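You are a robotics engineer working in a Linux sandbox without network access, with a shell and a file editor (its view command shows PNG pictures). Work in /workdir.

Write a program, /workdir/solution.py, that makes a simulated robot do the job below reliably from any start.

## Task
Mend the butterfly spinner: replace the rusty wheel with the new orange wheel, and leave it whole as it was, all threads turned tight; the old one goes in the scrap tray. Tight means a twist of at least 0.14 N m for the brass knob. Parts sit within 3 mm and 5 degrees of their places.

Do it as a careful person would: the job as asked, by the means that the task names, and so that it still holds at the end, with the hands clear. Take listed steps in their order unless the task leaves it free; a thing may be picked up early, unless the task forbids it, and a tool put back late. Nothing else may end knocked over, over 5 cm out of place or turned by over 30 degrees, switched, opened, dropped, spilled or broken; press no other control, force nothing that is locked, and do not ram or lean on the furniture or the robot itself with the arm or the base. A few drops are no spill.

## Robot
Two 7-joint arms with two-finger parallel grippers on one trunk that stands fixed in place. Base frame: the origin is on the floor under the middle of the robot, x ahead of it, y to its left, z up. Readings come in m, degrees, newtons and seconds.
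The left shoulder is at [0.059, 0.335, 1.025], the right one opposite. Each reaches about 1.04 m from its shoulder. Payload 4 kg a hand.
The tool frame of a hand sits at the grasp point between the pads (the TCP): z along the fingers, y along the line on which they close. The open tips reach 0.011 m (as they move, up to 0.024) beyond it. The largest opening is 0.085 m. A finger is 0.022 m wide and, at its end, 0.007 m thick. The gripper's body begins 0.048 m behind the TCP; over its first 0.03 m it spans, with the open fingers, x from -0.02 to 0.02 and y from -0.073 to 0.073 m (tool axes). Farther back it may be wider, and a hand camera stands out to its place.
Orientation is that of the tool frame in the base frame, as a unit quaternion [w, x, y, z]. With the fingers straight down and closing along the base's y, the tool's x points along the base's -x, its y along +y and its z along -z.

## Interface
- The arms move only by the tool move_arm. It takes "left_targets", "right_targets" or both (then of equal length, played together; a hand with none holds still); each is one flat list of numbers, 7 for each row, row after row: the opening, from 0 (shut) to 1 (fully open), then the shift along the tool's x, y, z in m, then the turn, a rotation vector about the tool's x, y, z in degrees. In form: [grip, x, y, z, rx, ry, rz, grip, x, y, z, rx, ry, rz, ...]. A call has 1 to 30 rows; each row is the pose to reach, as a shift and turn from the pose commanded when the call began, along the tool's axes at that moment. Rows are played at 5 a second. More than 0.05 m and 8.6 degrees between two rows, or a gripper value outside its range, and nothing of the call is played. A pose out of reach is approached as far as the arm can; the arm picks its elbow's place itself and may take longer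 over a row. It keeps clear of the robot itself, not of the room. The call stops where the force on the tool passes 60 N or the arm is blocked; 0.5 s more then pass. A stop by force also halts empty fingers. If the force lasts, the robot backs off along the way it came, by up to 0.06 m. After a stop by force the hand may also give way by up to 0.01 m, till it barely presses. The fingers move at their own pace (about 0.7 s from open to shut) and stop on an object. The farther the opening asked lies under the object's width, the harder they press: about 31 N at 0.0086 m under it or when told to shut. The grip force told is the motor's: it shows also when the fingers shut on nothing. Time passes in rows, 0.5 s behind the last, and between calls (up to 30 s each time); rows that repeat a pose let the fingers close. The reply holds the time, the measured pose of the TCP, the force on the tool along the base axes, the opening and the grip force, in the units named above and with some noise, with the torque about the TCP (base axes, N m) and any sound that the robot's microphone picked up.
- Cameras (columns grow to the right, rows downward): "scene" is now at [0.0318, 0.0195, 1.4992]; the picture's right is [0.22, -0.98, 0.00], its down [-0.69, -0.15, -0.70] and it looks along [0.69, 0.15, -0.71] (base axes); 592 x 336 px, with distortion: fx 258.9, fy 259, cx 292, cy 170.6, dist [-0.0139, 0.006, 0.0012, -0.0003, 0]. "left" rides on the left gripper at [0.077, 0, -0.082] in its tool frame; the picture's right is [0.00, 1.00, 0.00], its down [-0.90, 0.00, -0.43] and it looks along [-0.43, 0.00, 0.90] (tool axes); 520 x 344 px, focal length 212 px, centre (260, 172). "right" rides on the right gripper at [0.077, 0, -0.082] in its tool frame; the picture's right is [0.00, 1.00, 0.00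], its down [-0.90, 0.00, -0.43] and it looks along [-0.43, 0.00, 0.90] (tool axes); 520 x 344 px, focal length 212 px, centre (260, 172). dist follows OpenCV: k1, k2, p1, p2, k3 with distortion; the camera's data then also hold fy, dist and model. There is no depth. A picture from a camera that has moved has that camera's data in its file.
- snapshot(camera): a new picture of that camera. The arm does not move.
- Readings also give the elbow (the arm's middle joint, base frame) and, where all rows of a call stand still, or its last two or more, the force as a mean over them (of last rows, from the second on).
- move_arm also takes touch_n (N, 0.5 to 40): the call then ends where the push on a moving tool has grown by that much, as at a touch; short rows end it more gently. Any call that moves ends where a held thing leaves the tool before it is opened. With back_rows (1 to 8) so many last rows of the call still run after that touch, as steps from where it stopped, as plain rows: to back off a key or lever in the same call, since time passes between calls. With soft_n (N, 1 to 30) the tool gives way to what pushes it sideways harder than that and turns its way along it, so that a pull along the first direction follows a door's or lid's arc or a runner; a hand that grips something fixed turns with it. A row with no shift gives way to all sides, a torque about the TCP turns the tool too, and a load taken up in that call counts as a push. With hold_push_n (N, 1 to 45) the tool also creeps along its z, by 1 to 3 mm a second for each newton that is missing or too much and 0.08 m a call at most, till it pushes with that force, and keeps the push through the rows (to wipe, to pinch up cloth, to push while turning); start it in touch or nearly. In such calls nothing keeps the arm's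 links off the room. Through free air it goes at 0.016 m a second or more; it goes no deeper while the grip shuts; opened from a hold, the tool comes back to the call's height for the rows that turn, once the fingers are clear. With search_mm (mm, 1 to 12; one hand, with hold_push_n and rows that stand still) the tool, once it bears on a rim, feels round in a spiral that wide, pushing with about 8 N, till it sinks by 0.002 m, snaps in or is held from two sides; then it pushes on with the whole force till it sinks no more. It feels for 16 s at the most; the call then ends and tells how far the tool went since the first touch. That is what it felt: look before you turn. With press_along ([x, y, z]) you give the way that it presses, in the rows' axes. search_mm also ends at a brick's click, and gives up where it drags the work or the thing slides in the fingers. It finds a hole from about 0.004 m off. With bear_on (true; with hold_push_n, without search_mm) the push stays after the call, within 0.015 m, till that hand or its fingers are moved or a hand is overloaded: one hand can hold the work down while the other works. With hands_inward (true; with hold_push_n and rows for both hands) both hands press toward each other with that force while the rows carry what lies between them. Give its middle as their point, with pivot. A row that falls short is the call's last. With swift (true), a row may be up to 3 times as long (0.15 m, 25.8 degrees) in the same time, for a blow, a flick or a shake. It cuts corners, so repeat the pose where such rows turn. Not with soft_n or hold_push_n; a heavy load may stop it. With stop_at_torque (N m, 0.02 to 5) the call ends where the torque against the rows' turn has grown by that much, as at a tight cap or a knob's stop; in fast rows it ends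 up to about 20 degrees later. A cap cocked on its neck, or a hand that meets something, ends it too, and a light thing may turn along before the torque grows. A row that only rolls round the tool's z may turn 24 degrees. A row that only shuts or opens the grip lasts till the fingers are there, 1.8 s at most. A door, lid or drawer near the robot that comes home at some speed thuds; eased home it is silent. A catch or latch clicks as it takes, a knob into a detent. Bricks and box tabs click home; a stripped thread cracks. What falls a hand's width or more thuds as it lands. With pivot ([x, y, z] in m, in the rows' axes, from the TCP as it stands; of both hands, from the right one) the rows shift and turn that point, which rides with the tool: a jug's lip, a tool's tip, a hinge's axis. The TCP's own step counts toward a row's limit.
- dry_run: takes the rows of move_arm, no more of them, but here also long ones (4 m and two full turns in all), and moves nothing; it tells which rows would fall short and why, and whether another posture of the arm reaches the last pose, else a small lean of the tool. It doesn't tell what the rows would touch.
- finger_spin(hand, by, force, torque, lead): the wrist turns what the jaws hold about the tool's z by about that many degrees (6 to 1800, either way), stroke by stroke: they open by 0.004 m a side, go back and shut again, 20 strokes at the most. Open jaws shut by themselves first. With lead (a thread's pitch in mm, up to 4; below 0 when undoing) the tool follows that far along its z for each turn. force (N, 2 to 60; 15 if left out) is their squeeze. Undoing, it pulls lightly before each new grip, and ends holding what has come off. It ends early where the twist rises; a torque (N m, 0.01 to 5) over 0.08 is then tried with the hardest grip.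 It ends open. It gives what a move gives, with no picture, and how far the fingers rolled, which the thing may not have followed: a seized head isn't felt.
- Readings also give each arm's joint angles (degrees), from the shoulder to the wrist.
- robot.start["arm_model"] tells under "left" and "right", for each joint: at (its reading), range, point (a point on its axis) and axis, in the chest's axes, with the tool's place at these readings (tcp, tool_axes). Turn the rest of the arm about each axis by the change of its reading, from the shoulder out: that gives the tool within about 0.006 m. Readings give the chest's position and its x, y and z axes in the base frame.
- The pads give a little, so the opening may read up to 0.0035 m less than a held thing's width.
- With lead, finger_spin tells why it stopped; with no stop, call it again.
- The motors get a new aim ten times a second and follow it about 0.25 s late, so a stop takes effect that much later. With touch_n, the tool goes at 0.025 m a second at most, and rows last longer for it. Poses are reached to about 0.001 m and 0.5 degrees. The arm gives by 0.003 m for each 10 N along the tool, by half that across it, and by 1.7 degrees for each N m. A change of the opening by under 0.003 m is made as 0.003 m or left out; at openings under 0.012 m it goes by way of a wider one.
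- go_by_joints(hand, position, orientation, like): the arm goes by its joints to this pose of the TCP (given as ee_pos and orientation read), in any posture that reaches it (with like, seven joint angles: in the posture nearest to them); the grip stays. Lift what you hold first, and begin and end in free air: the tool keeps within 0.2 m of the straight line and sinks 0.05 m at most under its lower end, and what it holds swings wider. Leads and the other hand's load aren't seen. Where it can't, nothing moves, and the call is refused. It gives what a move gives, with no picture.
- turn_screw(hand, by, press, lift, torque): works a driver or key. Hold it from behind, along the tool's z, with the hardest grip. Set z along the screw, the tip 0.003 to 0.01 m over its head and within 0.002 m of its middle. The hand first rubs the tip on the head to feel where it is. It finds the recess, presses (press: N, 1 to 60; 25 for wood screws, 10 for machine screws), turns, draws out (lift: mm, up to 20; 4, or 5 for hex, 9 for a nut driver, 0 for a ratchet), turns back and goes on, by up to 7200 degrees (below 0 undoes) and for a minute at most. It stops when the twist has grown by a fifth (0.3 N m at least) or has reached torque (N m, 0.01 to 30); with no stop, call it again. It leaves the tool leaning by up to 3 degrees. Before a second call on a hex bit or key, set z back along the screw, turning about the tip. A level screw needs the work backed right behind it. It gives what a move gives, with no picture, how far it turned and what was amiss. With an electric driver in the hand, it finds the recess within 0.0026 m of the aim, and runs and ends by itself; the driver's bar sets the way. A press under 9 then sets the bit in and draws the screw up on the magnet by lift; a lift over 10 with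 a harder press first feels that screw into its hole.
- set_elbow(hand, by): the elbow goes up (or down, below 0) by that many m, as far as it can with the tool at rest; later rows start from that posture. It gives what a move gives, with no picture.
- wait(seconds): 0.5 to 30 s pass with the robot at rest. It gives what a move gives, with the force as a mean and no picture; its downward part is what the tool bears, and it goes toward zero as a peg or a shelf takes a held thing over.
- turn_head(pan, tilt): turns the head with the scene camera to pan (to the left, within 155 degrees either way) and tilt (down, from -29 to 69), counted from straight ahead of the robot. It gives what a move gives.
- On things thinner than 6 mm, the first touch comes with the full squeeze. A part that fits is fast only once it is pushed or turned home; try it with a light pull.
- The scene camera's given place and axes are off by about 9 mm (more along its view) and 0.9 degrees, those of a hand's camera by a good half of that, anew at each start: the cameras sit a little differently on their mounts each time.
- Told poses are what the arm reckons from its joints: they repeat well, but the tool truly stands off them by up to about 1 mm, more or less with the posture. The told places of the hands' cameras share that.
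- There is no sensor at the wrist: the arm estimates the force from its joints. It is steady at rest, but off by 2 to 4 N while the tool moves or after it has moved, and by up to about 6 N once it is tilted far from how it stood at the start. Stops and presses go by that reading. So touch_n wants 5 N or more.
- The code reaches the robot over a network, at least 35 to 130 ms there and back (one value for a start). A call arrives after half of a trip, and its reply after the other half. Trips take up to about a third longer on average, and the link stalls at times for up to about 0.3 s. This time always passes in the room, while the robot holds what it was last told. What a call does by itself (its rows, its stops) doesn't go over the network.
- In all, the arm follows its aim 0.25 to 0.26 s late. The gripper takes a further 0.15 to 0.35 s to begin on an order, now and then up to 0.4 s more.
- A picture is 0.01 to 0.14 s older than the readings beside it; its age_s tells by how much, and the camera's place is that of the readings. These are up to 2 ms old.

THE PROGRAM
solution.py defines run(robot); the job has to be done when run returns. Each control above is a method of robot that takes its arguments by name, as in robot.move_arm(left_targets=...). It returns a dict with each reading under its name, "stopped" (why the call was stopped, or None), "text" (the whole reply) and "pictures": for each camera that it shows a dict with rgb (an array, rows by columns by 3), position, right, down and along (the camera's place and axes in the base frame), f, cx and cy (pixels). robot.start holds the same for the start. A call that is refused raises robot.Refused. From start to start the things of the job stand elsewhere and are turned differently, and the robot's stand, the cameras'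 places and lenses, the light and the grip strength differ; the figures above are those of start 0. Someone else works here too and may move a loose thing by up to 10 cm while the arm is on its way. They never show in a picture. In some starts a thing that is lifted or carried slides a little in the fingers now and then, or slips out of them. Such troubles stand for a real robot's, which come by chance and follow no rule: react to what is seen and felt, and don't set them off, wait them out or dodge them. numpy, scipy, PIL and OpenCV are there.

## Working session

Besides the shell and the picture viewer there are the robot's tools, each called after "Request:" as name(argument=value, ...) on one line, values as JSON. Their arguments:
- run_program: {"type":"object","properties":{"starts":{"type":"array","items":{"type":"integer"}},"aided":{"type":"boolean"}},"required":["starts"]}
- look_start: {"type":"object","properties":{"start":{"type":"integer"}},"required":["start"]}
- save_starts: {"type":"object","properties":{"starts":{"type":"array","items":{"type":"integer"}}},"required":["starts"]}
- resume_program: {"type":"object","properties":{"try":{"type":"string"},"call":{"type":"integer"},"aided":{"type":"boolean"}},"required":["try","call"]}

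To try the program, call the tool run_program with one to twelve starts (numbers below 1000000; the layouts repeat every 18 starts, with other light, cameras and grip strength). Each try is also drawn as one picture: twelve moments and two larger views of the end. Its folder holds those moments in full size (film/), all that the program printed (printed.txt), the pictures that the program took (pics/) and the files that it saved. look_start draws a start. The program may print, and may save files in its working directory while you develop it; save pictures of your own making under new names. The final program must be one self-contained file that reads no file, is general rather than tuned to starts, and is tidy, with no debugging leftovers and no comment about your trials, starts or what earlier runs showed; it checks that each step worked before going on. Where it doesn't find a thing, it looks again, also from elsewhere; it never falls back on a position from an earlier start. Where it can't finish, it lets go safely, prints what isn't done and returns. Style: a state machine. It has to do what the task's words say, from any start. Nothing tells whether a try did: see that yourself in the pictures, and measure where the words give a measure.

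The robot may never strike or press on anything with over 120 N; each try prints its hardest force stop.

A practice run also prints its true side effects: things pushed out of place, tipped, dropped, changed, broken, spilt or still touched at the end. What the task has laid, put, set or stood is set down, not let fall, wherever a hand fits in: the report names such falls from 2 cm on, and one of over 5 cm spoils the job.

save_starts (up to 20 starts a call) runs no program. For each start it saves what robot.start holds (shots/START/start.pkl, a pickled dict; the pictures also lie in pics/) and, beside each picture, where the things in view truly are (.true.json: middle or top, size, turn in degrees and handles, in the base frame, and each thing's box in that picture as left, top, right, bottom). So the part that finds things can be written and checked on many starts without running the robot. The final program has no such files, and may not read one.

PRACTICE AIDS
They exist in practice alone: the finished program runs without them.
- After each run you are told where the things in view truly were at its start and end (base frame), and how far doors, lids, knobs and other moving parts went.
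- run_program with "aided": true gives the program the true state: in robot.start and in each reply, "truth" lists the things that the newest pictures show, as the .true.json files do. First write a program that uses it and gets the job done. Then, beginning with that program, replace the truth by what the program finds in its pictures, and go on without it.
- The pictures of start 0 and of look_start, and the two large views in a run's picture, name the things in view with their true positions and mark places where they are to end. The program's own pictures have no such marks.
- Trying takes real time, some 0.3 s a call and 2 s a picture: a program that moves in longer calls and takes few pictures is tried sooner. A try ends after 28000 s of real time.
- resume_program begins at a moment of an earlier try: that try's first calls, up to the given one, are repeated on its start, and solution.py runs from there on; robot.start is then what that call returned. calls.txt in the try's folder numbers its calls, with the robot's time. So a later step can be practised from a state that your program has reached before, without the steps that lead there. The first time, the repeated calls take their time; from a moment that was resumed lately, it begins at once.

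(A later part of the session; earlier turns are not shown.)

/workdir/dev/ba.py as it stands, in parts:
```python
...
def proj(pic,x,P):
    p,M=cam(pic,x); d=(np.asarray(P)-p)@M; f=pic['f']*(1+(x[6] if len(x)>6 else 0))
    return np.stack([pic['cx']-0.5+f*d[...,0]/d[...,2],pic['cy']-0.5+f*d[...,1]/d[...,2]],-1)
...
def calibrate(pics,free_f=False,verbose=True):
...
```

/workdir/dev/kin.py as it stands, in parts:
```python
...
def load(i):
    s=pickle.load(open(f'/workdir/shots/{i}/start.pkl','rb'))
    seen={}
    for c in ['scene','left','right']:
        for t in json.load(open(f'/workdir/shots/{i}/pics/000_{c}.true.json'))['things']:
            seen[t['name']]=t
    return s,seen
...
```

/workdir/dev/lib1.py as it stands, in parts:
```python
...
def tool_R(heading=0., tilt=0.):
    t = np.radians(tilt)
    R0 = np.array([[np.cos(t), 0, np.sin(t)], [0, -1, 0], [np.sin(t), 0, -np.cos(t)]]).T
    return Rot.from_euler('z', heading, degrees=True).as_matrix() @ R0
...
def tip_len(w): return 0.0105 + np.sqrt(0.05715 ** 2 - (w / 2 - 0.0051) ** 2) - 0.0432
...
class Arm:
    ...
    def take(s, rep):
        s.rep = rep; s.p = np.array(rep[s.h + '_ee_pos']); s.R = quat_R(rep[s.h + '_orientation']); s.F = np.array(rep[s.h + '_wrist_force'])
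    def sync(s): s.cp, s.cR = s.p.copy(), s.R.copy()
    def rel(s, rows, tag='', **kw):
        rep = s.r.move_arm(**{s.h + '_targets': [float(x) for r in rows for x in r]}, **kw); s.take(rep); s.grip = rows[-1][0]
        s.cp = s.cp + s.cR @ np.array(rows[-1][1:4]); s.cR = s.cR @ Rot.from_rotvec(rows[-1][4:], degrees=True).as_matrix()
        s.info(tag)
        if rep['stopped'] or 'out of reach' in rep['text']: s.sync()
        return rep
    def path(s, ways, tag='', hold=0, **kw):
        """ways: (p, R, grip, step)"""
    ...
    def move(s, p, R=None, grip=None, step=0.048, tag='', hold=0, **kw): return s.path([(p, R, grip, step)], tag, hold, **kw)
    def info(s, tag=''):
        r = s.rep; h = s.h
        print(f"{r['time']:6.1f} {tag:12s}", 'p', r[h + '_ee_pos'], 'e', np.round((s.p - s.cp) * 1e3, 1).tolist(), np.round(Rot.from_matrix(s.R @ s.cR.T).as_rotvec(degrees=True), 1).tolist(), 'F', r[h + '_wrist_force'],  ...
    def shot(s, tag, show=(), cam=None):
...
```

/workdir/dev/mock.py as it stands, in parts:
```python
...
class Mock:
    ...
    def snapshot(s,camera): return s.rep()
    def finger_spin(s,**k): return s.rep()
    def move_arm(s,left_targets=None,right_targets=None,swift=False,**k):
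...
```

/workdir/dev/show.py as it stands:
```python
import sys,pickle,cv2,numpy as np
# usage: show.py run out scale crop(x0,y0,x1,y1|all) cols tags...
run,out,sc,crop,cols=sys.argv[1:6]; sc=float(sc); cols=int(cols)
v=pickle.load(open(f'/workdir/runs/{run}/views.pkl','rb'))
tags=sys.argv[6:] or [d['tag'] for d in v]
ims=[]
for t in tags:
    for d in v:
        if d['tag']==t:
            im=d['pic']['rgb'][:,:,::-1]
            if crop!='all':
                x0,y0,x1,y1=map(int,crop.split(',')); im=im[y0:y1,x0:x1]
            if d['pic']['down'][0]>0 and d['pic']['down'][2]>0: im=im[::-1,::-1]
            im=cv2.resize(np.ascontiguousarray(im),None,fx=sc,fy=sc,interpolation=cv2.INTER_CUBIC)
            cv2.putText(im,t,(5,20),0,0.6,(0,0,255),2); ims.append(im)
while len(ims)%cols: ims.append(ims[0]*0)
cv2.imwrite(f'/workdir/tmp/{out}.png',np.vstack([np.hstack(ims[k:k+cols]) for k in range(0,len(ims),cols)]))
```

View /workdir/tmp/a.png

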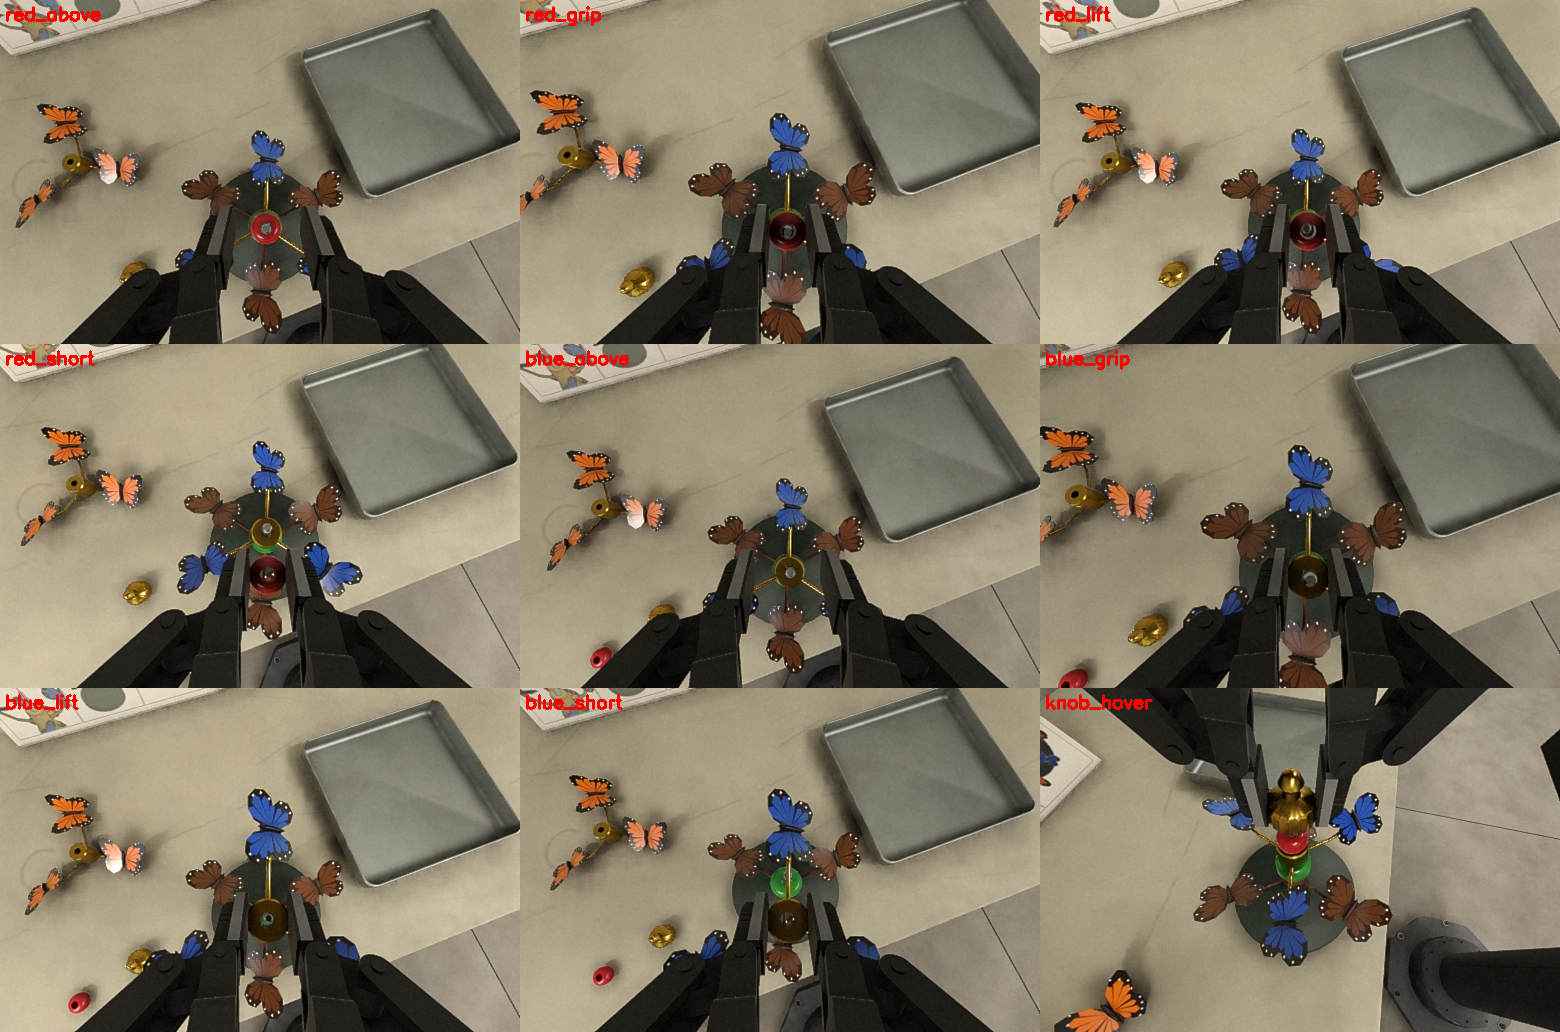

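```bash
cd /workdir; cp solution.py dev/exp9.py; cat dev/lib1.py > solution.py; cat >> solution.py <<'E'

import sys
UP = np.array([0, 0, 1.])
def run(robot):
    so = sys.stdout; sys.stdout = open('log.txt', 'w', buffering=1)
    try: job(robot)
    finally: sys.stdout = so
def job(robot):
    T = {t['name']: t for t in robot.start['truth']}
    c = np.array(T['cast iron spinner foot']['centre']); c[2] = 0
    var = {714: 0, 602: 1, 678: 2, 670: 3}[int(round(c[0] * 1000))]
    L = Arm(robot, 'left')
    def roll(g, dz0, dz1, a, per=23.5):
        n = int(np.ceil(abs(a) / per))
        return [[g, 0, 0, -(dz0 + (dz1 - dz0) * i / n), 0, 0, a * i / n] for i in range(1, n + 1)]
    def spin(tag, **kw):
        rep = robot.finger_spin(hand='left', **kw); L.take(rep); L.sync(); L.grip = rep['left_width'] / 0.085; L.info(tag); L.shot('fspin', ('knob', 'foot'))
    def wait(s, tag):
        rep = robot.wait(seconds=s); L.take(rep); L.info(tag)
    hd = np.degrees(np.arctan2(c[1] - 0.335, c[0] - 0.059))
    p = np.array([c[0] - 0.08, c[1] + 0.08, 1.04]); d = L.cR.T @ (p - L.cp)
    L.rel([[1, *(d * k / 12), 0, 0, -180 * k / 12] for k in range(1, 13)], 'roll', swift=True); L.shot('over')
    RT = tool_R(hd + 10, 38)
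    L.move(np.array([c[0], c[1], 1.06]) - RT @ [0.077, 0, -0.082], RT, grip=1, tag='axis'); L.shot('axis')
    L.move([c[0], c[1], 0.925], tool_R(hd, 0), tag='vert'); L.shot('knob_vert')
    L.move([c[0], c[1], 0.900], grip=0.47, tag='down')
    if var < 3:
        L.rel([[0, 0, 0, 0, 0, 0, 0]] * 3, 'shut')
        for k in range(3): wait(1, 'wait')
        for k in range(5): L.rel([[0, 0, 0, 0, 0, 0, -2]] * 6, 'undo'); L.shot('undo', ('knob',))
        L.rel(roll(0, 0, 0, -60), 'undo'); L.shot('undo', ('knob',))
    if var == 0:
        spin('fs0.15', by=200, torque=0.15, lead=1.0)
        for tq in (0.2, 0.3, 0.45, 0.7): spin(f'fs{tq}', by=60, torque=tq, lead=1.0)
    if var == 1:
        L.rel(roll(0, 0, 0, 55), 'in'); L.shot('in', ('knob',))
        for k in range(25): L.rel([[0, 0, 0, 0, 0, 0, 4]] * 6, 'step'); L.shot('step', ('knob', 'foot'))
    if var == 2:
        spin('fs0.2', by=200, torque=0.2, lead=1.0, force=30)
        L.rel([[0, 0, 0, 0, 0, 0, 0]] * 3, 'shut')
        L.rel(roll(0, 0, 0, -60), 'undo'); L.shot('undo', ('knob',))
        L.rel(roll(0, 0, 0, 90, 3), 'in', stop_at_torque=0.3); L.shot('in', ('knob',))
        L.rel(roll(0, 0, 0, -60), 'undo'); L.shot('undo', ('knob',))
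        L.rel(roll(0, 0, 0, 120, 20), 'in', stop_at_torque=0.3); L.shot('in', ('knob',))
        L.rel(roll(0, 0, 0, -60), 'undo'); L.shot('undo', ('knob',))
        spin('fs0.2', by=200, torque=0.2, lead=1.0, force=5)
    if var == 3:
        L.rel(roll(0.47, 0, 0, 150), 'wind'); z = 0.9
        for k in range(12):
            L.rel([[0, 0, 0, 0, 0, 0, 0], [0, 0, 0, -0.0025, 0, 0, 0]] + roll(0, 0.0025, 0.0033, -300), f'turn{k}'); z += 0.00083
            if L.p[2] > z + 0.0015: break
            L.rel([[0.47, 0, 0, 0, 0, 0, 0], [0.47, 0, 0, 0.0025, 0, 0, 0]] + roll(0.47, -0.0025, -0.0025, 300), 'back')
        L.move(L.cp + UP * 0.006, tag='lift'); T = L.shot('free', ('knob', 'foot')); top = L.cp.copy()
        inhand = L.p[2] - T['brass knob']['foot_top_z'][0]; top[2] = 0.887 + inhand
        for off in ([0.0015, 0], [0, -0.0025], [-0.003, 0.001], [0, 0]):
            L.move(top + np.r_[off, 0], tag='off'); L.shot('off', ('knob', 'foot'))
            L.rel([[0, 0, 0, 0, 0, 0, 0]] * 5, 'search', hold_push_n=8, search_mm=4); L.sync(); L.shot('searched', ('knob', 'foot'))
            if off != [0, 0]: L.move(L.cp + UP * 0.008, tag='up')
E
python3 dev/mock.py 12 7 11 14 2>&1 | tail -3
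```

```text
    rep = robot.wait(seconds=s); L.take(rep); L.info(tag)
          ^^^^^^^^^^
AttributeError: 'Mock' object has no attribute 'wait'
```

```bash
cd /workdir; sed -i 's/    def finger_spin(s,\*\*k): return s.rep()/    def finger_spin(s,**k): return s.rep()\n    def wait(s,**k): return s.rep()/' dev/mock.py; python3 dev/mock.py 12 7 11 14 2>&1 | tail -5
```

```text
12 17.3
7 61.100000000000044
11 29.900000000000006
14 23.599999999999994
```

Request:
run_program(starts=[66,61,65,68], aided=true)

```text
start 66: the program ran to its end; ended at 85 s after 33 calls; force stops 0; side effects: none; picture: runs/010_start66/film.png
truly, at the start (base frame, m): cast iron spinner foot middle [0.714, 0.079, 0.812], turned -74.0 degrees; new orange wheel middle [0.606, 0.286, 0.756], turned 94.0 degrees; green bead middle [0.714, 0.079, 0.826], turned -74.0 degrees; blue wheel middle [0.728, 0.074, 0.85], turned -14.0 degrees; brass knob middle [0.714, 0.079, 0.892], turned -74.0 degrees; rusty wheel middle [0.717, 0.062, 0.807], turned -74.0 degrees; spinner scrap top [0.698, -0.23, 0.744], turned -90.0 degrees; scrap tray middle [0.698, -0.23, 0.752], turned -90.0 degrees
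truly, at the end (base frame, m): cast iron spinner foot middle [0.714, 0.079, 0.812], turned -74.0 degrees; new orange wheel middle [0.606, 0.286, 0.756], turned 94.0 degrees; green bead middle [0.714, 0.079, 0.826], turned -74.0 degrees; blue wheel middle [0.728, 0.074, 0.85], turned -14.0 degrees; red bead middle [0.714, 0.079, 0.867], turned -74.0 degrees; brass knob middle [0.714, 0.079, 0.892], turned -74.0 degrees; rusty wheel middle [0.717, 0.062, 0.807], turned -74.0 degrees; spinner scrap top [0.698, -0.23, 0.744], turned -90.0 degrees; scrap tray middle [0.698, -0.23, 0.752], turned -90.0 degrees; leaflet middle [1.053, 0.17, 0.873], turned -85.0 degrees

start 61: the program ran to its end; ended at 74 s after 75 calls; force stops 0; side effects: spinner knob is still touched; picture: runs/010_start61/film.png
truly, at the start (base frame, m): cast iron spinner foot middle [0.602, 0.015, 0.812], turned -83.0 degrees; new orange wheel middle [0.757, 0.238, 0.756], turned 122.0 degrees; green bead middle [0.602, 0.015, 0.826], turned -83.0 degrees; blue wheel middle [0.615, 0.008, 0.85], turned -23.0 degrees; brass knob middle [0.602, 0.015, 0.892], turned -83.0 degrees; rusty wheel middle [0.602, -0.002, 0.807], turned -83.0 degrees; spinner scrap top [0.698, -0.23, 0.744], turned -90.0 degrees; scrap tray middle [0.698, -0.23, 0.752], turned -90.0 degrees
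truly, at the end (base frame, m): cast iron spinner foot middle [0.602, 0.015, 0.812], turned -83.0 degrees; new orange wheel middle [0.757, 0.238, 0.756], turned 122.0 degrees; green bead middle [0.602, 0.015, 0.826], turned -83.0 degrees; blue wheel middle [0.615, 0.008, 0.85], turned -23.0 degrees; red bead middle [0.602, 0.015, 0.867], turned -83.0 degrees; brass knob middle [0.602, 0.015, 0.892], turned -83.0 degrees; rusty wheel middle [0.602, -0.002, 0.807], turned -83.0 degrees; spinner scrap top [0.698, -0.23, 0.744], turned -90.0 degrees; scrap tray middle [0.698, -0.23, 0.752], turned -90.0 degrees

start 65: the program ran to its end; ended at 69 s after 38 calls; force stops 0; side effects: none; picture: runs/010_start65/film.png
truly, at the start (base frame, m): cast iron spinner foot middle [0.678, 0.149, 0.812], turned -128.0 degrees; new orange wheel middle [0.847, 0.491, 0.756], turned 140.0 degrees; green bead middle [0.678, 0.149, 0.826], turned -128.0 degrees; blue wheel middle [0.682, 0.135, 0.85], turned -68.0 degrees; red bead middle [0.678, 0.149, 0.867], turned -128.0 degrees; brass knob middle [0.678, 0.149, 0.892], turned -128.0 degrees; rusty wheel middle [0.666, 0.137, 0.807], turned -128.0 degrees; spinner scrap top [0.748, -0.13, 0.744], turned -90.0 degrees
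truly, at the end (base frame, m): cast iron spinner foot middle [0.678, 0.149, 0.812], turned -128.0 degrees; new orange wheel middle [0.847, 0.491, 0.756], turned 140.0 degrees; green bead middle [0.678, 0.149, 0.826], turned -128.0 degrees; blue wheel middle [0.682, 0.135, 0.85], turned -68.0 degrees; red bead middle [0.678, 0.149, 0.867], turned -128.0 degrees; brass knob middle [0.678, 0.149, 0.892], turned -128.0 degrees; rusty wheel middle [0.666, 0.137, 0.807], turned -128.0 degrees; spinner scrap top [0.748, -0.13, 0.744], turned -90.0 degrees; scrap tray middle [0.748, -0.13, 0.752], turned -90.0 degrees; leaflet middle [1.058, 0.117, 0.873], turned -94.0 degrees

start 68: the program ran to its end; ended at 154 s after 44 calls; force stops 0; side effects: spinner knob is still touched; picture: runs/010_start68/film.png
truly, at the start (base frame, m): cast iron spinner foot middle [0.67, 0.21, 0.812], turned -48.0 degrees; new orange wheel middle [0.734, 0.563, 0.756], turned -56.0 degrees; green bead middle [0.67, 0.21, 0.826], turned -48.0 degrees; blue wheel middle [0.685, 0.212, 0.85], turned 12.0 degrees; brass knob middle [0.67, 0.21, 0.892], turned -48.0 degrees; rusty wheel middle [0.68, 0.197, 0.807], turned -48.0 degrees; spinner scrap top [0.748, -0.08, 0.744], turned -90.0 degrees
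truly, at the end (base frame, m): cast iron spinner foot middle [0.67, 0.21, 0.812], turned -47.0 degrees; new orange wheel middle [0.734, 0.563, 0.756], turned -56.0 degrees; green bead middle [0.669, 0.21, 0.826], turned -47.0 degrees; blue wheel middle [0.684, 0.212, 0.85], turned 13.0 degrees; red bead middle [0.669, 0.21, 0.867], turned -47.0 degrees; brass knob middle [0.67, 0.21, 0.898], turned -178.0 degrees; rusty wheel middle [0.68, 0.197, 0.807], turned -47.0 degrees; spinner scrap top [0.748, -0.08, 0.744], turned -90.0 degrees; scrap tray middle [0.748, -0.08, 0.752], turned -90.0 degrees; leaflet middle [1.054, 0.238, 0.873], turned -97.0 degrees
```

```bash
cd /workdir; for s in 66 61 65 68; do echo == $s; sed -e 's/ j \[[^]]*\]//' -e 's/cast iron spinner //' runs/010_start$s/log.txt | grep -v '> .* foot \[' | tail -n +5 | sed -e 's/ e \[[^]]*\] / /' -e 's/ p \[[^]]*, \([0-9.]*\)\]/ z \1/' -e 's/^ *> .* brass knob \[.*\] \(-\?[0-9.]*\) [0-9] \[\([0-9.]*\).*/   YAW \1 \2/' | awk '/YAW/{printf "%s",$0; next}{printf "\n%s",$0}' | sed 's/  */ /g' | grep -v "back\|wind" | cut -c1-400; echo; done
```

```text
== 66

 10.4 shut z 0.9001 [-0.1, 0.1, -0.1] F [0.2, -2.7, -0.4] Tz 0.06 w 0.0276 40.8 
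 11.9 wait z 0.9001 [-0.1, 0.1, -0.1] F [0.0, -3.2, -0.4] Tz 0.05 w 0.0276 41.3 
 13.5 wait z 0.9001 [-0.1, 0.1, -0.1] F [-0.1, -3.5, -0.4] Tz 0.05 w 0.0276 41.0 
 15.1 wait z 0.9001 [-0.1, 0.1, -0.1] F [-0.1, -3.5, -0.4] Tz 0.05 w 0.0276 41.2 
 16.9 undo z 0.9002 [0.0, 0.1, -0.6] F [0.7, -3.9, -0.2] Tz -0.16 w 0.0276 40.4 YAW -72.0 0.875
 18.7 undo z 0.9002 [0.1, 0.1, -0.5] F [-0.1, -3.8, 0.7] Tz -0.15 w 0.0276 40.9 YAW -70.0 0.875
 20.6 undo z 0.9002 [0.2, 0.1, -0.5] F [1.0, -3.0, 0.8] Tz -0.22 w 0.0276 40.6 YAW -68.0 0.875
 22.5 undo z 0.9002 [0.1, -0.0, -0.4] F [-0.5, -1.4, -0.2] Tz -0.2 w 0.0276 40.5 YAW -66.0 0.875
 24.3 undo z 0.9002 [0.1, -0.0, -0.6] F [1.4, -3.3, 1.4] Tz -0.18 w 0.0276 39.9 YAW -64.0 0.875
 26.1 undo z 0.9004 [0.2, 0.2, -0.2] F [2.5, -2.9, 0.7] Tz -0.06 w 0.0276 40.9 YAW -4.0 0.875
 40.1 fs0.15 z 0.9003 [0.0, 0.0, 0.0] F [0.2, -0.6, -0.1] Tz 0.0 w 0.0424 0.0 the twist at the wrist rose to the torque asked for ['fingers rolled: 71.0', 'strokes: 3', 'stopped: the twist at the wrist rose to the torque asked for'] YAW -70.0 0.875
 52.2 fs0.2 z 0.9003 [0.0, 0.0, 0.0] F [1.1, -0.8, -0.7] Tz -0.05 w 0.0416 0.1 the twist at the wrist rose to the torque asked for ['fingers rolled: 1.0', 'strokes: 2', 'stopped: the twist at the wrist rose to the torque asked for'] YAW -72.0 0.875
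 64.7 fs0.3 z 0.9002 [0.0, 0.0, 0.0] F [0.6, -0.2, 0.7] Tz 0.03 w 0.0416 0.0 the twist at the wrist rose to the torque asked for ['fingers rolled: 1.0', 'strokes: 2', 'stopped: the twist at the wrist rose to the torque asked for'] YAW -74.0 0.875
 76.7 fs0.45 z 0.9001 [0.0, 0.0, 0.0] F [1.0, 0.0, 0.1] Tz -0.01 w 0.0416 0.0 the twist at the wrist rose to the torque asked for ['fingers rolled: 1.0', 'strokes: 2', 'stopped: the twist at the wrist rose to the torque asked for'] YAW -74.0 0.875
 84.6 fs0.7 z 0.9 [0.0, 0.0, 0.0] F [-0.1, -0.2, 0.4] Tz 0.04 w 0.0416 0.0 ['fingers rolled: 60.0', 'strokes: 1'] YAW -74.0 0.875

== 61

 10.4 shut z 0.8998 [0.2, -0.1, 0.0] F [-2.8, -1.5, -0.7] Tz 0.06 w 0.0277 34.1 
 11.9 wait z 0.8998 [0.2, -0.1, 0.0] F [-2.6, -1.1, -0.4] Tz 0.06 w 0.0277 34.1 
 13.5 wait z 0.8998 [0.2, -0.1, 0.0] F [-2.4, -1.2, -0.5] Tz 0.06 w 0.0277 33.8 
 15.1 wait z 0.8998 [0.2, -0.1, 0.0] F [-2.6, -1.2, -0.4] Tz 0.06 w 0.0277 33.5 
 16.9 undo z 0.8998 [0.2, -0.1, -0.5] F [-1.7, 0.1, 0.0] Tz -0.15 w 0.0277 33.3 YAW -81.0 0.875
 18.8 undo z 0.8998 [0.2, -0.1, -0.4] F [-0.6, -0.4, 0.5] Tz -0.16 w 0.0277 34.3 YAW -79.0 0.875
 20.7 undo z 0.8998 [0.2, -0.0, -0.4] F [-2.2, 0.1, -0.3] Tz -0.16 w 0.0277 33.6 YAW -77.0 0.875
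 22.5 undo z 0.8998 [0.2, 0.1, -0.3] F [-2.6, 0.4, -0.1] Tz -0.22 w 0.0277 34.0 YAW -75.0 0.875
 24.4 undo z 0.8998 [0.1, -0.0, -0.5] F [0.1, -0.6, 0.7] Tz -0.16 w 0.0277 33.9 YAW -73.0 0.875
 25.9 undo z 0.9 [-0.2, 0.2, 0.4] F [-2.5, 2.1, -0.1] Tz 0.07 w 0.0277 34.1 YAW -12.0 0.875
 27.3 in z 0.8997 [-0.0, -0.1, -0.2] F [-1.0, -0.2, 0.1] Tz 0.06 w 0.0273 34.2 YAW -63.0 0.875
 29.2 step z 0.8997 [-0.0, -0.1, 0.2] F [-2.0, -1.7, 0.9] Tz 0.17 w 0.0273 33.8 YAW -66.0 0.875
 31.0 step z 0.8997 [0.1, -0.1, 0.3] F [-1.3, -0.8, 1.5] Tz 0.24 w 0.0273 33.4 YAW -70.0 0.875
 32.9 step z 0.8997 [0.1, -0.1, 0.3] F [-3.8, -0.1, -1.1] Tz 0.35 w 0.0273 33.5 YAW -73.0 0.875
 34.8 step z 0.8997 [0.1, -0.1, 0.5] F [-1.8, -2.6, 0.3] Tz 0.31 w 0.0273 34.1 YAW -77.0 0.875
 36.6 step z 0.8997 [-0.0, -0.1, 0.5] F [-1.7, 0.8, -0.4] Tz 0.32 w 0.0273 33.7 YAW -81.0 0.875
 38.5 step z 0.8997 [0.1, -0.1, 0.5] F [-1.4, -2.8, 0.0] Tz 0.41 w 0.0273 33.6 YAW -83.0 0.875
 40.4 step z 0.8996 [-0.0, -0.1, 0.8] F [-1.2, -1.4, -1.6] Tz 0.52 w 0.0277 33.6 YAW -83.0 0.875
 42.2 step z 0.8996 [0.0, -0.3, 0.4] F [-1.6, -0.3, 0.7] Tz 0.31 w 0.0277 34.0 YAW -83.0 0.875
 44.1 step z 0.8995 [0.0, -0.3, 0.4] F [-2.3, -1.3, 0.1] Tz 0.34 w 0.0281 34.3 YAW -83.0 0.875
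 45.9 step z 0.8995 [-0.0, -0.3, 0.3] F [-2.8, -2.8, 1.6] Tz 0.22 w 0.0281 33.8 YAW -83.0 0.875
 47.8 step z 0.8995 [0.0, -0.2, 0.1] F [-3.8, -1.5, 0.8] Tz 0.24 w 0.0277 33.9 YAW -83.0 0.875
 49.7 step z 0.8995 [-0.0, -0.3, 0.0] F [-2.2, -0.3, 0.2] Tz 0.06 w 0.0277 34.1 YAW -83.0 0.875
 51.6 step z 0.8995 [0.2, 0.0, 0.4] F [-5.1, 2.6, -0.2] Tz 0.28 w 0.0273 33.6 YAW -83.0 0.875
 53.4 step z 0.8995 [0.0, -0.2, 0.8] F [-2.2, -2.3, -1.0] Tz 0.53 w 0.0273 33.9 YAW -83.0 0.875
 55.3 step z 0.8995 [0.1, -0.1, 0.6] F [-3.1, 1.4, 1.8] Tz 0.54 w 0.0277 33.9 YAW -83.0 0.875
 57.2 step z 0.8994 [0.1, -0.1, 0.5] F [-2.4, -1.5, -0.2] Tz 0.49 w 0.0281 33.5 YAW -83.0 0.875
 59.0 step z 0.8994 [0.1, -0.2, 0.6] F [-0.6, -1.0, 0.2] Tz 0.43 w 0.0281 33.9 YAW -83.0 0.875
 60.9 step z 0.8994 [0.1, -0.2, 0.3] F [-3.3, 0.4, -0.3] Tz 0.35 w 0.0281 33.2 YAW -83.0 0.875
 62.8 step z 0.8993 [0.1, -0.2, 0.4] F [-1.5, 0.2, -2.2] Tz 0.28 w 0.0277 33.6 YAW -83.0 0.875
 64.7 step z 0.8994 [0.1, -0.1, 0.2] F [-4.2, 0.9, 1.1] Tz 0.11 w 0.0273 33.8 YAW -83.0 0.875
 66.5 step z 0.8994 [0.1, -0.1, 0.6] F [-3.4, 0.9, -0.5] Tz 0.36 w 0.0273 34.0 YAW -83.0 0.875
 68.4 step z 0.8993 [0.1, -0.1, 0.6] F [-1.2, -0.6, -0.1] Tz 0.49 w 0.0277 34.4 YAW -83.0 0.875
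 70.2 step z 0.8993 [0.0, -0.3, 0.7] F [-1.5, -0.4, 0.8] Tz 0.48 w 0.0277 33.4 YAW -83.0 0.875
 72.1 step z 0.8993 [0.0, -0.3, 0.7] F [-2.3, -0.6, -0.7] Tz 0.5 w 0.0281 33.4 YAW -83.0 0.875
 74.0 step z 0.8997 [0.0, -0.3, 0.4] F [-1.1, 0.3, -1.6] Tz 0.38 w 0.0281 33.6 YAW -83.0 0.875

== 65

 10.2 shut z 0.9004 [0.1, 0.1, -0.1] F [0.7, 0.1, -0.1] Tz 0.07 w 0.0277 29.8 
 11.8 wait z 0.9004 [0.1, 0.1, -0.1] F [0.7, -0.2, 0.0] Tz 0.06 w 0.0277 29.9 
 13.4 wait z 0.9004 [0.1, 0.1, -0.1] F [0.6, -0.4, -0.1] Tz 0.06 w 0.0277 29.8 
 15.0 wait z 0.9004 [0.1, 0.1, -0.1] F [0.6, -0.4, -0.1] Tz 0.03 w 0.0277 29.9 
 16.8 undo z 0.9004 [0.1, 0.1, -0.4] F [0.1, 1.2, -0.2] Tz -0.21 w 0.0277 29.3 YAW -127.0 0.875
 18.6 undo z 0.9005 [0.1, 0.1, -0.5] F [-0.4, 1.4, -1.0] Tz -0.25 w 0.0277 29.5 YAW -125.0 0.875
 20.5 undo z 0.9005 [0.1, 0.1, -0.5] F [0.5, 2.1, -2.1] Tz -0.25 w 0.0277 30.0 YAW -123.0 0.875
 22.4 undo z 0.9005 [0.1, 0.1, -0.3] F [0.1, 1.2, -2.2] Tz -0.19 w 0.0277 29.9 YAW -121.0 0.875
 24.3 undo z 0.9005 [0.1, 0.1, -0.3] F [0.5, 1.2, -1.7] Tz -0.11 w 0.0277 29.5 YAW -118.0 0.875
 26.0 undo z 0.9006 [-0.0, 0.3, 0.1] F [0.0, 0.5, 0.5] Tz 0.1 w 0.0277 29.9 YAW -58.0 0.875
 40.5 fs0.2 z 0.9005 [0.0, 0.0, 0.0] F [0.7, 0.6, -1.0] Tz 0.04 w 0.0414 0.1 the twist at the wrist rose to the torque asked for ['fingers rolled: 70.0', 'strokes: 3', 'stopped: the twist at the wrist rose to the torque asked for'] YAW -128.0 0.875
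 42.2 shut z 0.9005 [0.0, 0.0, 0.0] F [0.7, 0.7, -1.0] Tz 0.07 w 0.0274 29.9 
 43.8 undo z 0.9006 [0.0, 0.1, 0.3] F [0.1, -1.9, -0.8] Tz 0.1 w 0.0274 29.7 YAW -68.0 0.875
 49.6 in z 0.9005 [-0.0, 0.1, 29.3] F [1.7, 0.2, -1.0] Tz 0.04 w 0.0274 29.7 stopped in row 22 (left hand): the torque grew by the amount asked; the commanded pose is now the measured one ['stopped in row 22 (left hand): the torque grew by the amount asked; the commanded pose is now the measured one'] YAW -128.0 0.875
 51.5 undo z 0.9007 [0.1, -0.1, 0.5] F [1.1, 0.5, -0.6] Tz 0.04 w 0.0274 30.0 YAW -68.0 0.875
 53.3 in z 0.9005 [0.3, -0.0, 53.6] F [-0.8, -0.6, -0.6] Tz -0.2 w 0.0281 29.7 stopped in row 5 (left hand): the torque grew by the amount asked; the commanded pose is now the measured one ['stopped in row 5 (left hand): the torque grew by the amount asked; the commanded pose is now the measured one'] YAW -116.0 0.875
 55.0 undo z 0.9007 [-0.2, 0.1, 0.5] F [1.0, 0.6, -0.3] Tz -0.02 w 0.0281 29.9 YAW -55.0 0.875
 69.2 fs0.2 z 0.9 [0.0, 0.0, 0.0] F [1.8, 1.1, -0.8] Tz 0.15 w 0.0426 0.0 the twist at the wrist rose to the torque asked for ['fingers rolled: 73.0', 'strokes: 3', 'stopped: the twist at the wrist rose to the torque asked for'] YAW -128.0 0.875

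== 68

 17.2 turn0 z 0.9008 [0.1, -0.0, 0.2] F [-1.7, 0.6, -6.9] Tz -0.03 w 0.0269 32.7 
 29.4 turn1 z 0.9013 [-0.2, -0.2, 0.1] F [0.0, 1.2, -9.3] Tz -0.02 w 0.0271 32.4 
 42.2 turn2 z 0.9024 [-0.0, -0.1, 0.1] F [-1.7, 2.8, -8.2] Tz -0.03 w 0.0271 33.3 
 55.0 turn3 z 0.903 [-0.3, -0.0, 0.2] F [-0.3, 1.8, -8.9] Tz 0.02 w 0.0271 32.3 
 67.6 turn4 z 0.9039 [-0.0, -0.1, -0.0] F [0.4, 0.5, -9.0] Tz 0.11 w 0.0271 32.5 
 80.2 turn5 z 0.9052 [-0.0, 0.0, 0.2] F [0.3, 0.8, -7.4] Tz 0.06 w 0.0271 32.7 
 93.3 turn6 z 0.9052 [-0.2, -0.2, 0.1] F [0.2, 0.3, -9.8] Tz -0.05 w 0.0271 32.7 
 105.9 turn7 z 0.9095 [0.1, -0.1, 0.1] F [-0.2, 0.3, -0.3] Tz 0.01 w 0.0271 32.6 
 106.7 lift z 0.9147 [0.1, -0.0, -0.1] F [0.9, 0.8, -1.8] Tz -0.02 w 0.0271 33.0 YAW -176.0 0.888
 107.5 off z 0.9133 [-0.0, -0.1, -0.1] F [1.0, -0.3, -0.9] Tz 0.14 w 0.0271 33.0 YAW -176.0 0.887
 114.5 search z 0.9062 [0.5, -0.1, -0.3] F [0.6, 0.9, 0.2] Tz 0.03 w 0.0271 33.1 stopped in row 5 (left hand): it sank and bears again, or is held from two sides; the commanded pose is now the measured one ['the left tool went since the first touch: [-0.0024, -0.0002, -0.0034]', 'stopped in row 5 (left hand): it sank and bears again, or is held from two sides; the commanded pose is now the measure
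 115.3 up z 0.9172 [-0.1, -0.5, -0.0] F [-0.1, 0.4, 1.6] Tz -0.06 w 0.0269 32.9 
 116.1 off z 0.9134 [-0.0, 0.0, -0.1] F [0.5, -0.1, -1.4] Tz -0.02 w 0.0269 32.7 YAW -177.0 0.888
 126.0 search z 0.9059 [-0.3, 0.5, -0.1] F [1.4, 0.5, 1.1] Tz 0.05 w 0.0269 33.0 stopped in row 5 (left hand): it sank and bears again, or is held from two sides; the commanded pose is now the measured one ['the left tool went since the first touch: [-0.0015, 0.0024, -0.0032]', 'stopped in row 5 (left hand): it sank and bears again, or is held from two sides; the commanded pose is now the measured
 126.8 up z 0.9173 [-0.2, -0.4, -0.1] F [0.7, -0.7, 1.5] Tz 0.01 w 0.0269 32.4 
 127.6 off z 0.9136 [0.0, 0.0, 0.0] F [1.3, -1.2, -0.4] Tz 0.0 w 0.0269 32.8 YAW -177.0 0.889
 134.5 search z 0.9059 [-0.2, 0.6, 0.0] F [1.6, 0.3, -0.9] Tz 0.01 w 0.0269 32.8 stopped in row 5 (left hand): it sank and bears again, or is held from two sides; the commanded pose is now the measured one ['the left tool went since the first touch: [0.002, -0.001, -0.0031]', 'stopped in row 5 (left hand): it sank and bears again, or is held from two sides; the commanded pose is now the measured o
 135.3 up z 0.9148 [-0.2, -0.4, 0.0] F [0.3, -0.4, 0.9] Tz -0.04 w 0.0269 32.2 
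 136.2 off z 0.9126 [-0.1, -0.1, 0.0] F [0.7, 0.5, -1.3] Tz 0.06 w 0.0269 33.0 YAW -177.0 0.888
 153.8 search z 0.9048 [-0.7, -0.5, -1.4] F [0.8, -12.7, 6.9] Tz 0.15 w 0.0269 33.1 ['the left tool went since the first touch: [-0.0002, 0.0002, -0.0008]'] YAW -178.0 0.881
```

```bash
cd /workdir; python3 - <<'E'
import pickle,numpy as np,glob
for i in list(range(0,36,3))+[1000,5000]:
    s=pickle.load(open(f'shots/{i}/start.pkl','rb')); P=s['pictures']
    print(i,[ (c,P[c]['rgb'].shape[:2],round(P[c]['f'],1),P[c]['cx'],P[c]['cy'],'dist' in P[c]) for c in ('left','scene')],s['left_ee_pos'],s['right_ee_pos'],s['head pan, tilt'])
print({k:(v if k!='rgb' else 0) for k,v in P['left'].items()}); print({k:(v if k!='rgb' else 0) for k,v in P['scene'].items()})
E
cat dev/t_fing.py | head -50; python3 dev/show.py 010_start61 a 1 all 3 over axis knob_vert;  python3 dev/show.py 010_start66 b 1 all 3 over axis knob_vert; python3 -c "
import cv2,numpy as np
cv2.imwrite('/workdir/tmp/a.png',np.vstack([cv2.imread('/workdir/tmp/a.png'),cv2.imread('/workdir/tmp/b.png')]))"
```

```text
0 [('left', (344, 520), 212.0, 260.0, 172.0, False), ('scene', (336, 592), 258.9, 292.0, 170.6, True)] [0.4033, 0.2198, 1.1718] [0.4459, -0.1124, 1.1343] [12.5, 45.4]
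3 [('left', (344, 520), 212.0, 260.0, 172.0, False), ('scene', (336, 592), 259.7, 292.0, 170.6, True)] [0.4337, 0.1524, 1.1175] [0.3536, -0.1286, 1.1736] [10.3, 48.8]
6 [('left', (344, 520), 212.0, 260.0, 172.0, False), ('scene', (336, 592), 263.0, 292.0, 170.6, True)] [0.3939, 0.2371, 1.1092] [0.4442, -0.1182, 1.0643] [14.7, 48.8]
9 [('left', (344, 520), 212.0, 260.0, 172.0, False), ('scene', (336, 592), 265.6, 292.0, 170.6, True)] [0.3805, 0.258, 1.1435] [0.4526, -0.0791, 1.1188] [7.8, 48.7]
12 [('left', (344, 520), 212.0, 260.0, 172.0, False), ('scene', (336, 592), 265.7, 292.0, 170.6, True)] [0.428, 0.168, 1.1089] [0.3481, -0.1428, 1.1653] [1.8, 47.1]
15 [('left', (344, 520), 212.0, 260.0, 172.0, False), ('scene', (336, 592), 229.8, 292.0, 170.6, True)] [0.4469, 0.3096, 1.0954] [0.4456, -0.1151, 1.1096] [9.4, 45.7]
18 [('left', (344, 520), 212.0, 260.0, 172.0, False), ('scene', (336, 592), 277.9, 292.0, 170.6, True)] [0.3952, 0.2359, 1.1388] [0.4514, -0.0905, 1.0957] [16.5, 46.6]
21 [('left', (344, 520), 212.0, 260.0, 172.0, False), ('scene', (336, 592), 238.1, 292.0, 170.6, True)] [0.475, 0.2642, 1.0866] [0.4383, -0.1383, 1.0945] [8.2, 47.2]
24 [('left', (344, 520), 212.0, 260.0, 172.0, False), ('scene', (336, 592), 262.0, 292.0, 170.6, True)] [0.4189, 0.1896, 1.1598] [0.446, -0.1127, 1.0639] [15.3, 49.6]
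27 [('left', (344, 520), 212.0, 260.0, 172.0, False), ('scene', (336, 592), 209.9, 292.0, 170.6, True)] [0.376, 0.2656, 1.1642] [0.3604, -0.1073, 1.1848] [6.5, 47.9]
30 [('left', (344, 520), 212.0, 260.0, 172.0, False), ('scene', (336, 592), 233.9, 292.0, 170.6, True)] [0.4085, 0.2127, 1.167] [0.3544, -0.1263, 1.1741] [-2.4, 48.7]
33 [('left', (344, 520), 212.0, 260.0, 172.0, False), ('scene', (336, 592), 248.7, 292.0, 170.6, True)] [0.4097, 0.2083, 1.0944] [0.3588, -0.1127, 1.1493] [13.7, 47.2]
1000 [('left', (344, 520), 212.0, 260.0, 172.0, False), ('scene', (336, 592), 243.5, 292.0, 170.6, True)] [0.3405, 0.1597, 1.1791] [0.4412, -0.1292, 1.1156] [3.6, 49.0]
5000 [('left', (344, 520), 212.0, 260.0, 172.0, False), ('scene', (336, 592), 247.2, 292.0, 170.6, True)] [0.4156, 0.3494, 1.1353] [0.449, -0.0995, 1.0644] [12.5, 46.4]
{'position': array([0.3382, 0.349 , 1.2174]), 'right': array([0.0029, 1.    , 0.0015]), 'down': array([ 0.902 , -0.0033,  0.4317]), 'along': array([ 0.4317,  0.    , -0.902 ]), 'f': 212.0, 'cx': 260.0, 'cy': 172.0, 'age_s': 0.03, 'rgb': 0}
{'position': array([0.0308, 0.0193, 1.4975]), 'right': array([ 0.2163, -0.9763,  0.    ]), 'down': array([-0.7074, -0.1567, -0.6893]), 'along': array([ 0.673 ,  0.1491, -0.7245]), 'f': 247.2, 'cx': 292.0, 'cy': 170.6, 'fy': 247.3, 'dist': array([-0.0139,  0.006 ,  0.0012, -0.0003,  0.    ]), 'model': 'radial', 'age_s': 0.041, 'rgb': 0}
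import sys; sys.path.insert(0,'/workdir/dev')
from ba import *
from lib1 import tip_len
import glob
X={}
for r in sorted(glob.glob('runs/007_*')):
    v=pickle.load(open(r+'/views.pkl','rb')); s=pickle.load(open(r+'/start.pkl','rb'))['start']
    print(r,end=' '); X[r]=calibrate([d['pic'] for d in v]+[s['pictures']['left']])
pickle.dump(X,open('tmp/X.pkl','wb'))
ims=[]
for r,tag in (('runs/007_start25','over'),('runs/007_start25','w_high')):
    d=[d for d in pickle.load(open(r+'/views.pkl','rb')) if d['tag']==tag][0]
    im=d['pic']['rgb'][:,:,::-1]; im=(255*(im/255.)**0.6).astype(np.uint8)
    S=5; im=cv2.resize(im,None,fx=S,fy=S,interpolation=cv2.INTER_CUBIC)
    w=d['w']; t=tip_len(w)
    for sg in (-1,1):
        for a in (-0.011,0.011):
            for b in (0,0.007):
                for c in (0,-0.0375):
                    uv=proj(d['pic'],X[r],d['p']+d['R']@[a,sg*(w/2+b),t+c]); cv2.circle(im,tuple(((uv+0.5)*S).astype(int)),3,(0,0,255),-1)
    ims.append(im[190*S:,110*S:420*S])
cv2.imwrite('tmp/a.png',np.vstack(ims))
```

View /workdir/tmp/a.png

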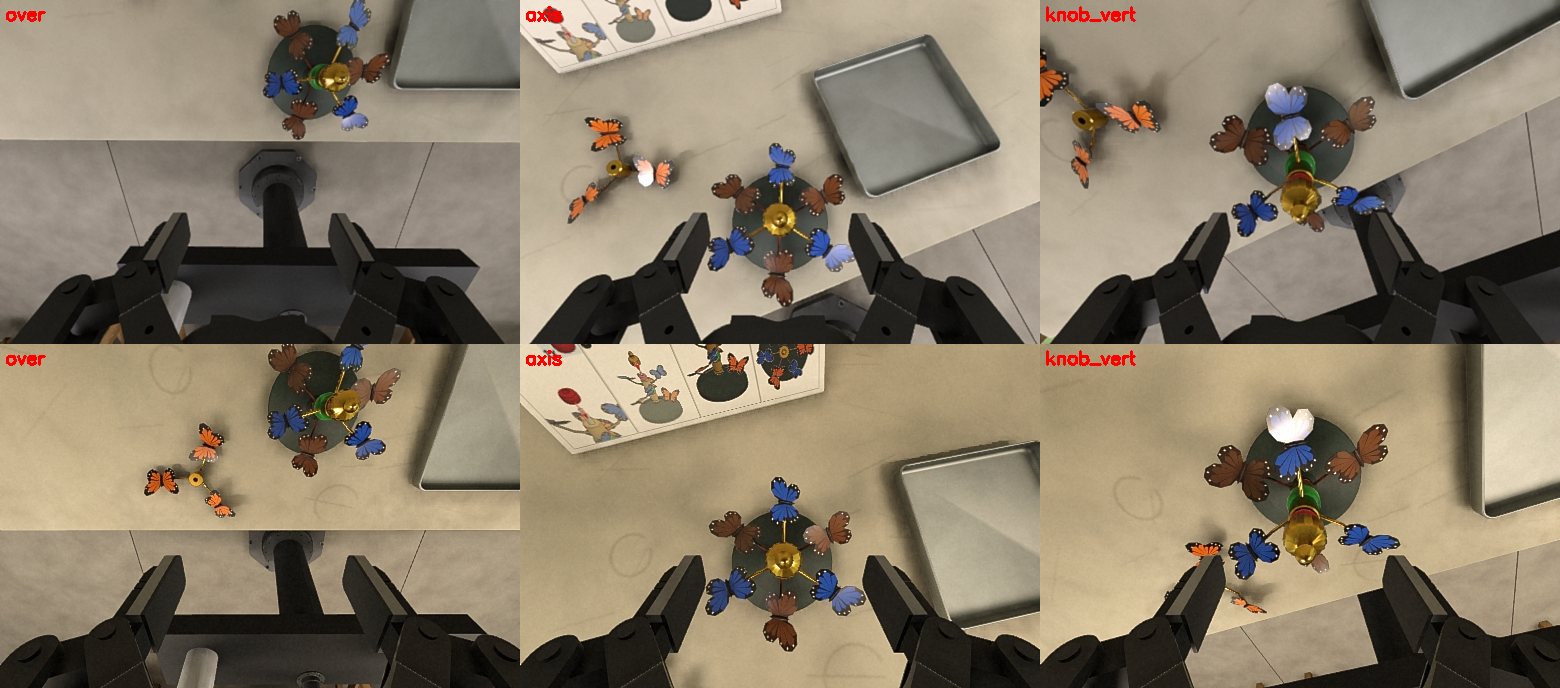

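```bash
cd /workdir; cat > dev/t_fing2.py <<'E'
import sys; sys.path.insert(0,'/workdir/dev')
from ba import *
from lib1 import tip_len
r='runs/009_start43'
v=pickle.load(open(r+'/views.pkl','rb'))
sel=[d['pic'] for d in v if d['tag'] in ('over','knob_tilt','knob_vert','turn0','knob_held','knob_over','knob_parked','red_above','red_over','red_parked','blue_above','red_again','knob_again','knob_hover','end')]
x=calibrate(sel)
ims=[]
for tag in ('over','red_again'):
    d=[d for d in v if d['tag']==tag][0]
    im=d['pic']['rgb'][:,:,::-1]; im=(255*(im/255.)**0.6).astype(np.uint8)
    S=6; im=cv2.resize(im,None,fx=S,fy=S,interpolation=cv2.INTER_CUBIC)
    w=d['w']; t=tip_len(w); print(w,t)
    for sg in (-1,1):
        for a in (-0.011,0.011):
            for b in (0,0.007):
                for c in (0,-0.0375):
                    uv=proj(d['pic'],x,d['p']+d['R']@[a,sg*(w/2+b),t+c]); cv2.circle(im,tuple(((uv+0.5)*S).astype(int)),3,(0,0,255),-1)
    ims.append(im[195*S:295*S,135*S:400*S])
cv2.imwrite('tmp/a.png',np.vstack(ims))
E
python3 dev/t_fing2.py
```

```text
38 1711 med 0.194 mm [-3.54 -3.52  3.4 ] deg [-0.379 -0.507 -0.125] [] sd [0.15 0.21 0.26 0.78 0.52 0.48]
0.0851 0.010469665275514933
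0.0381 0.022721295546026338
```

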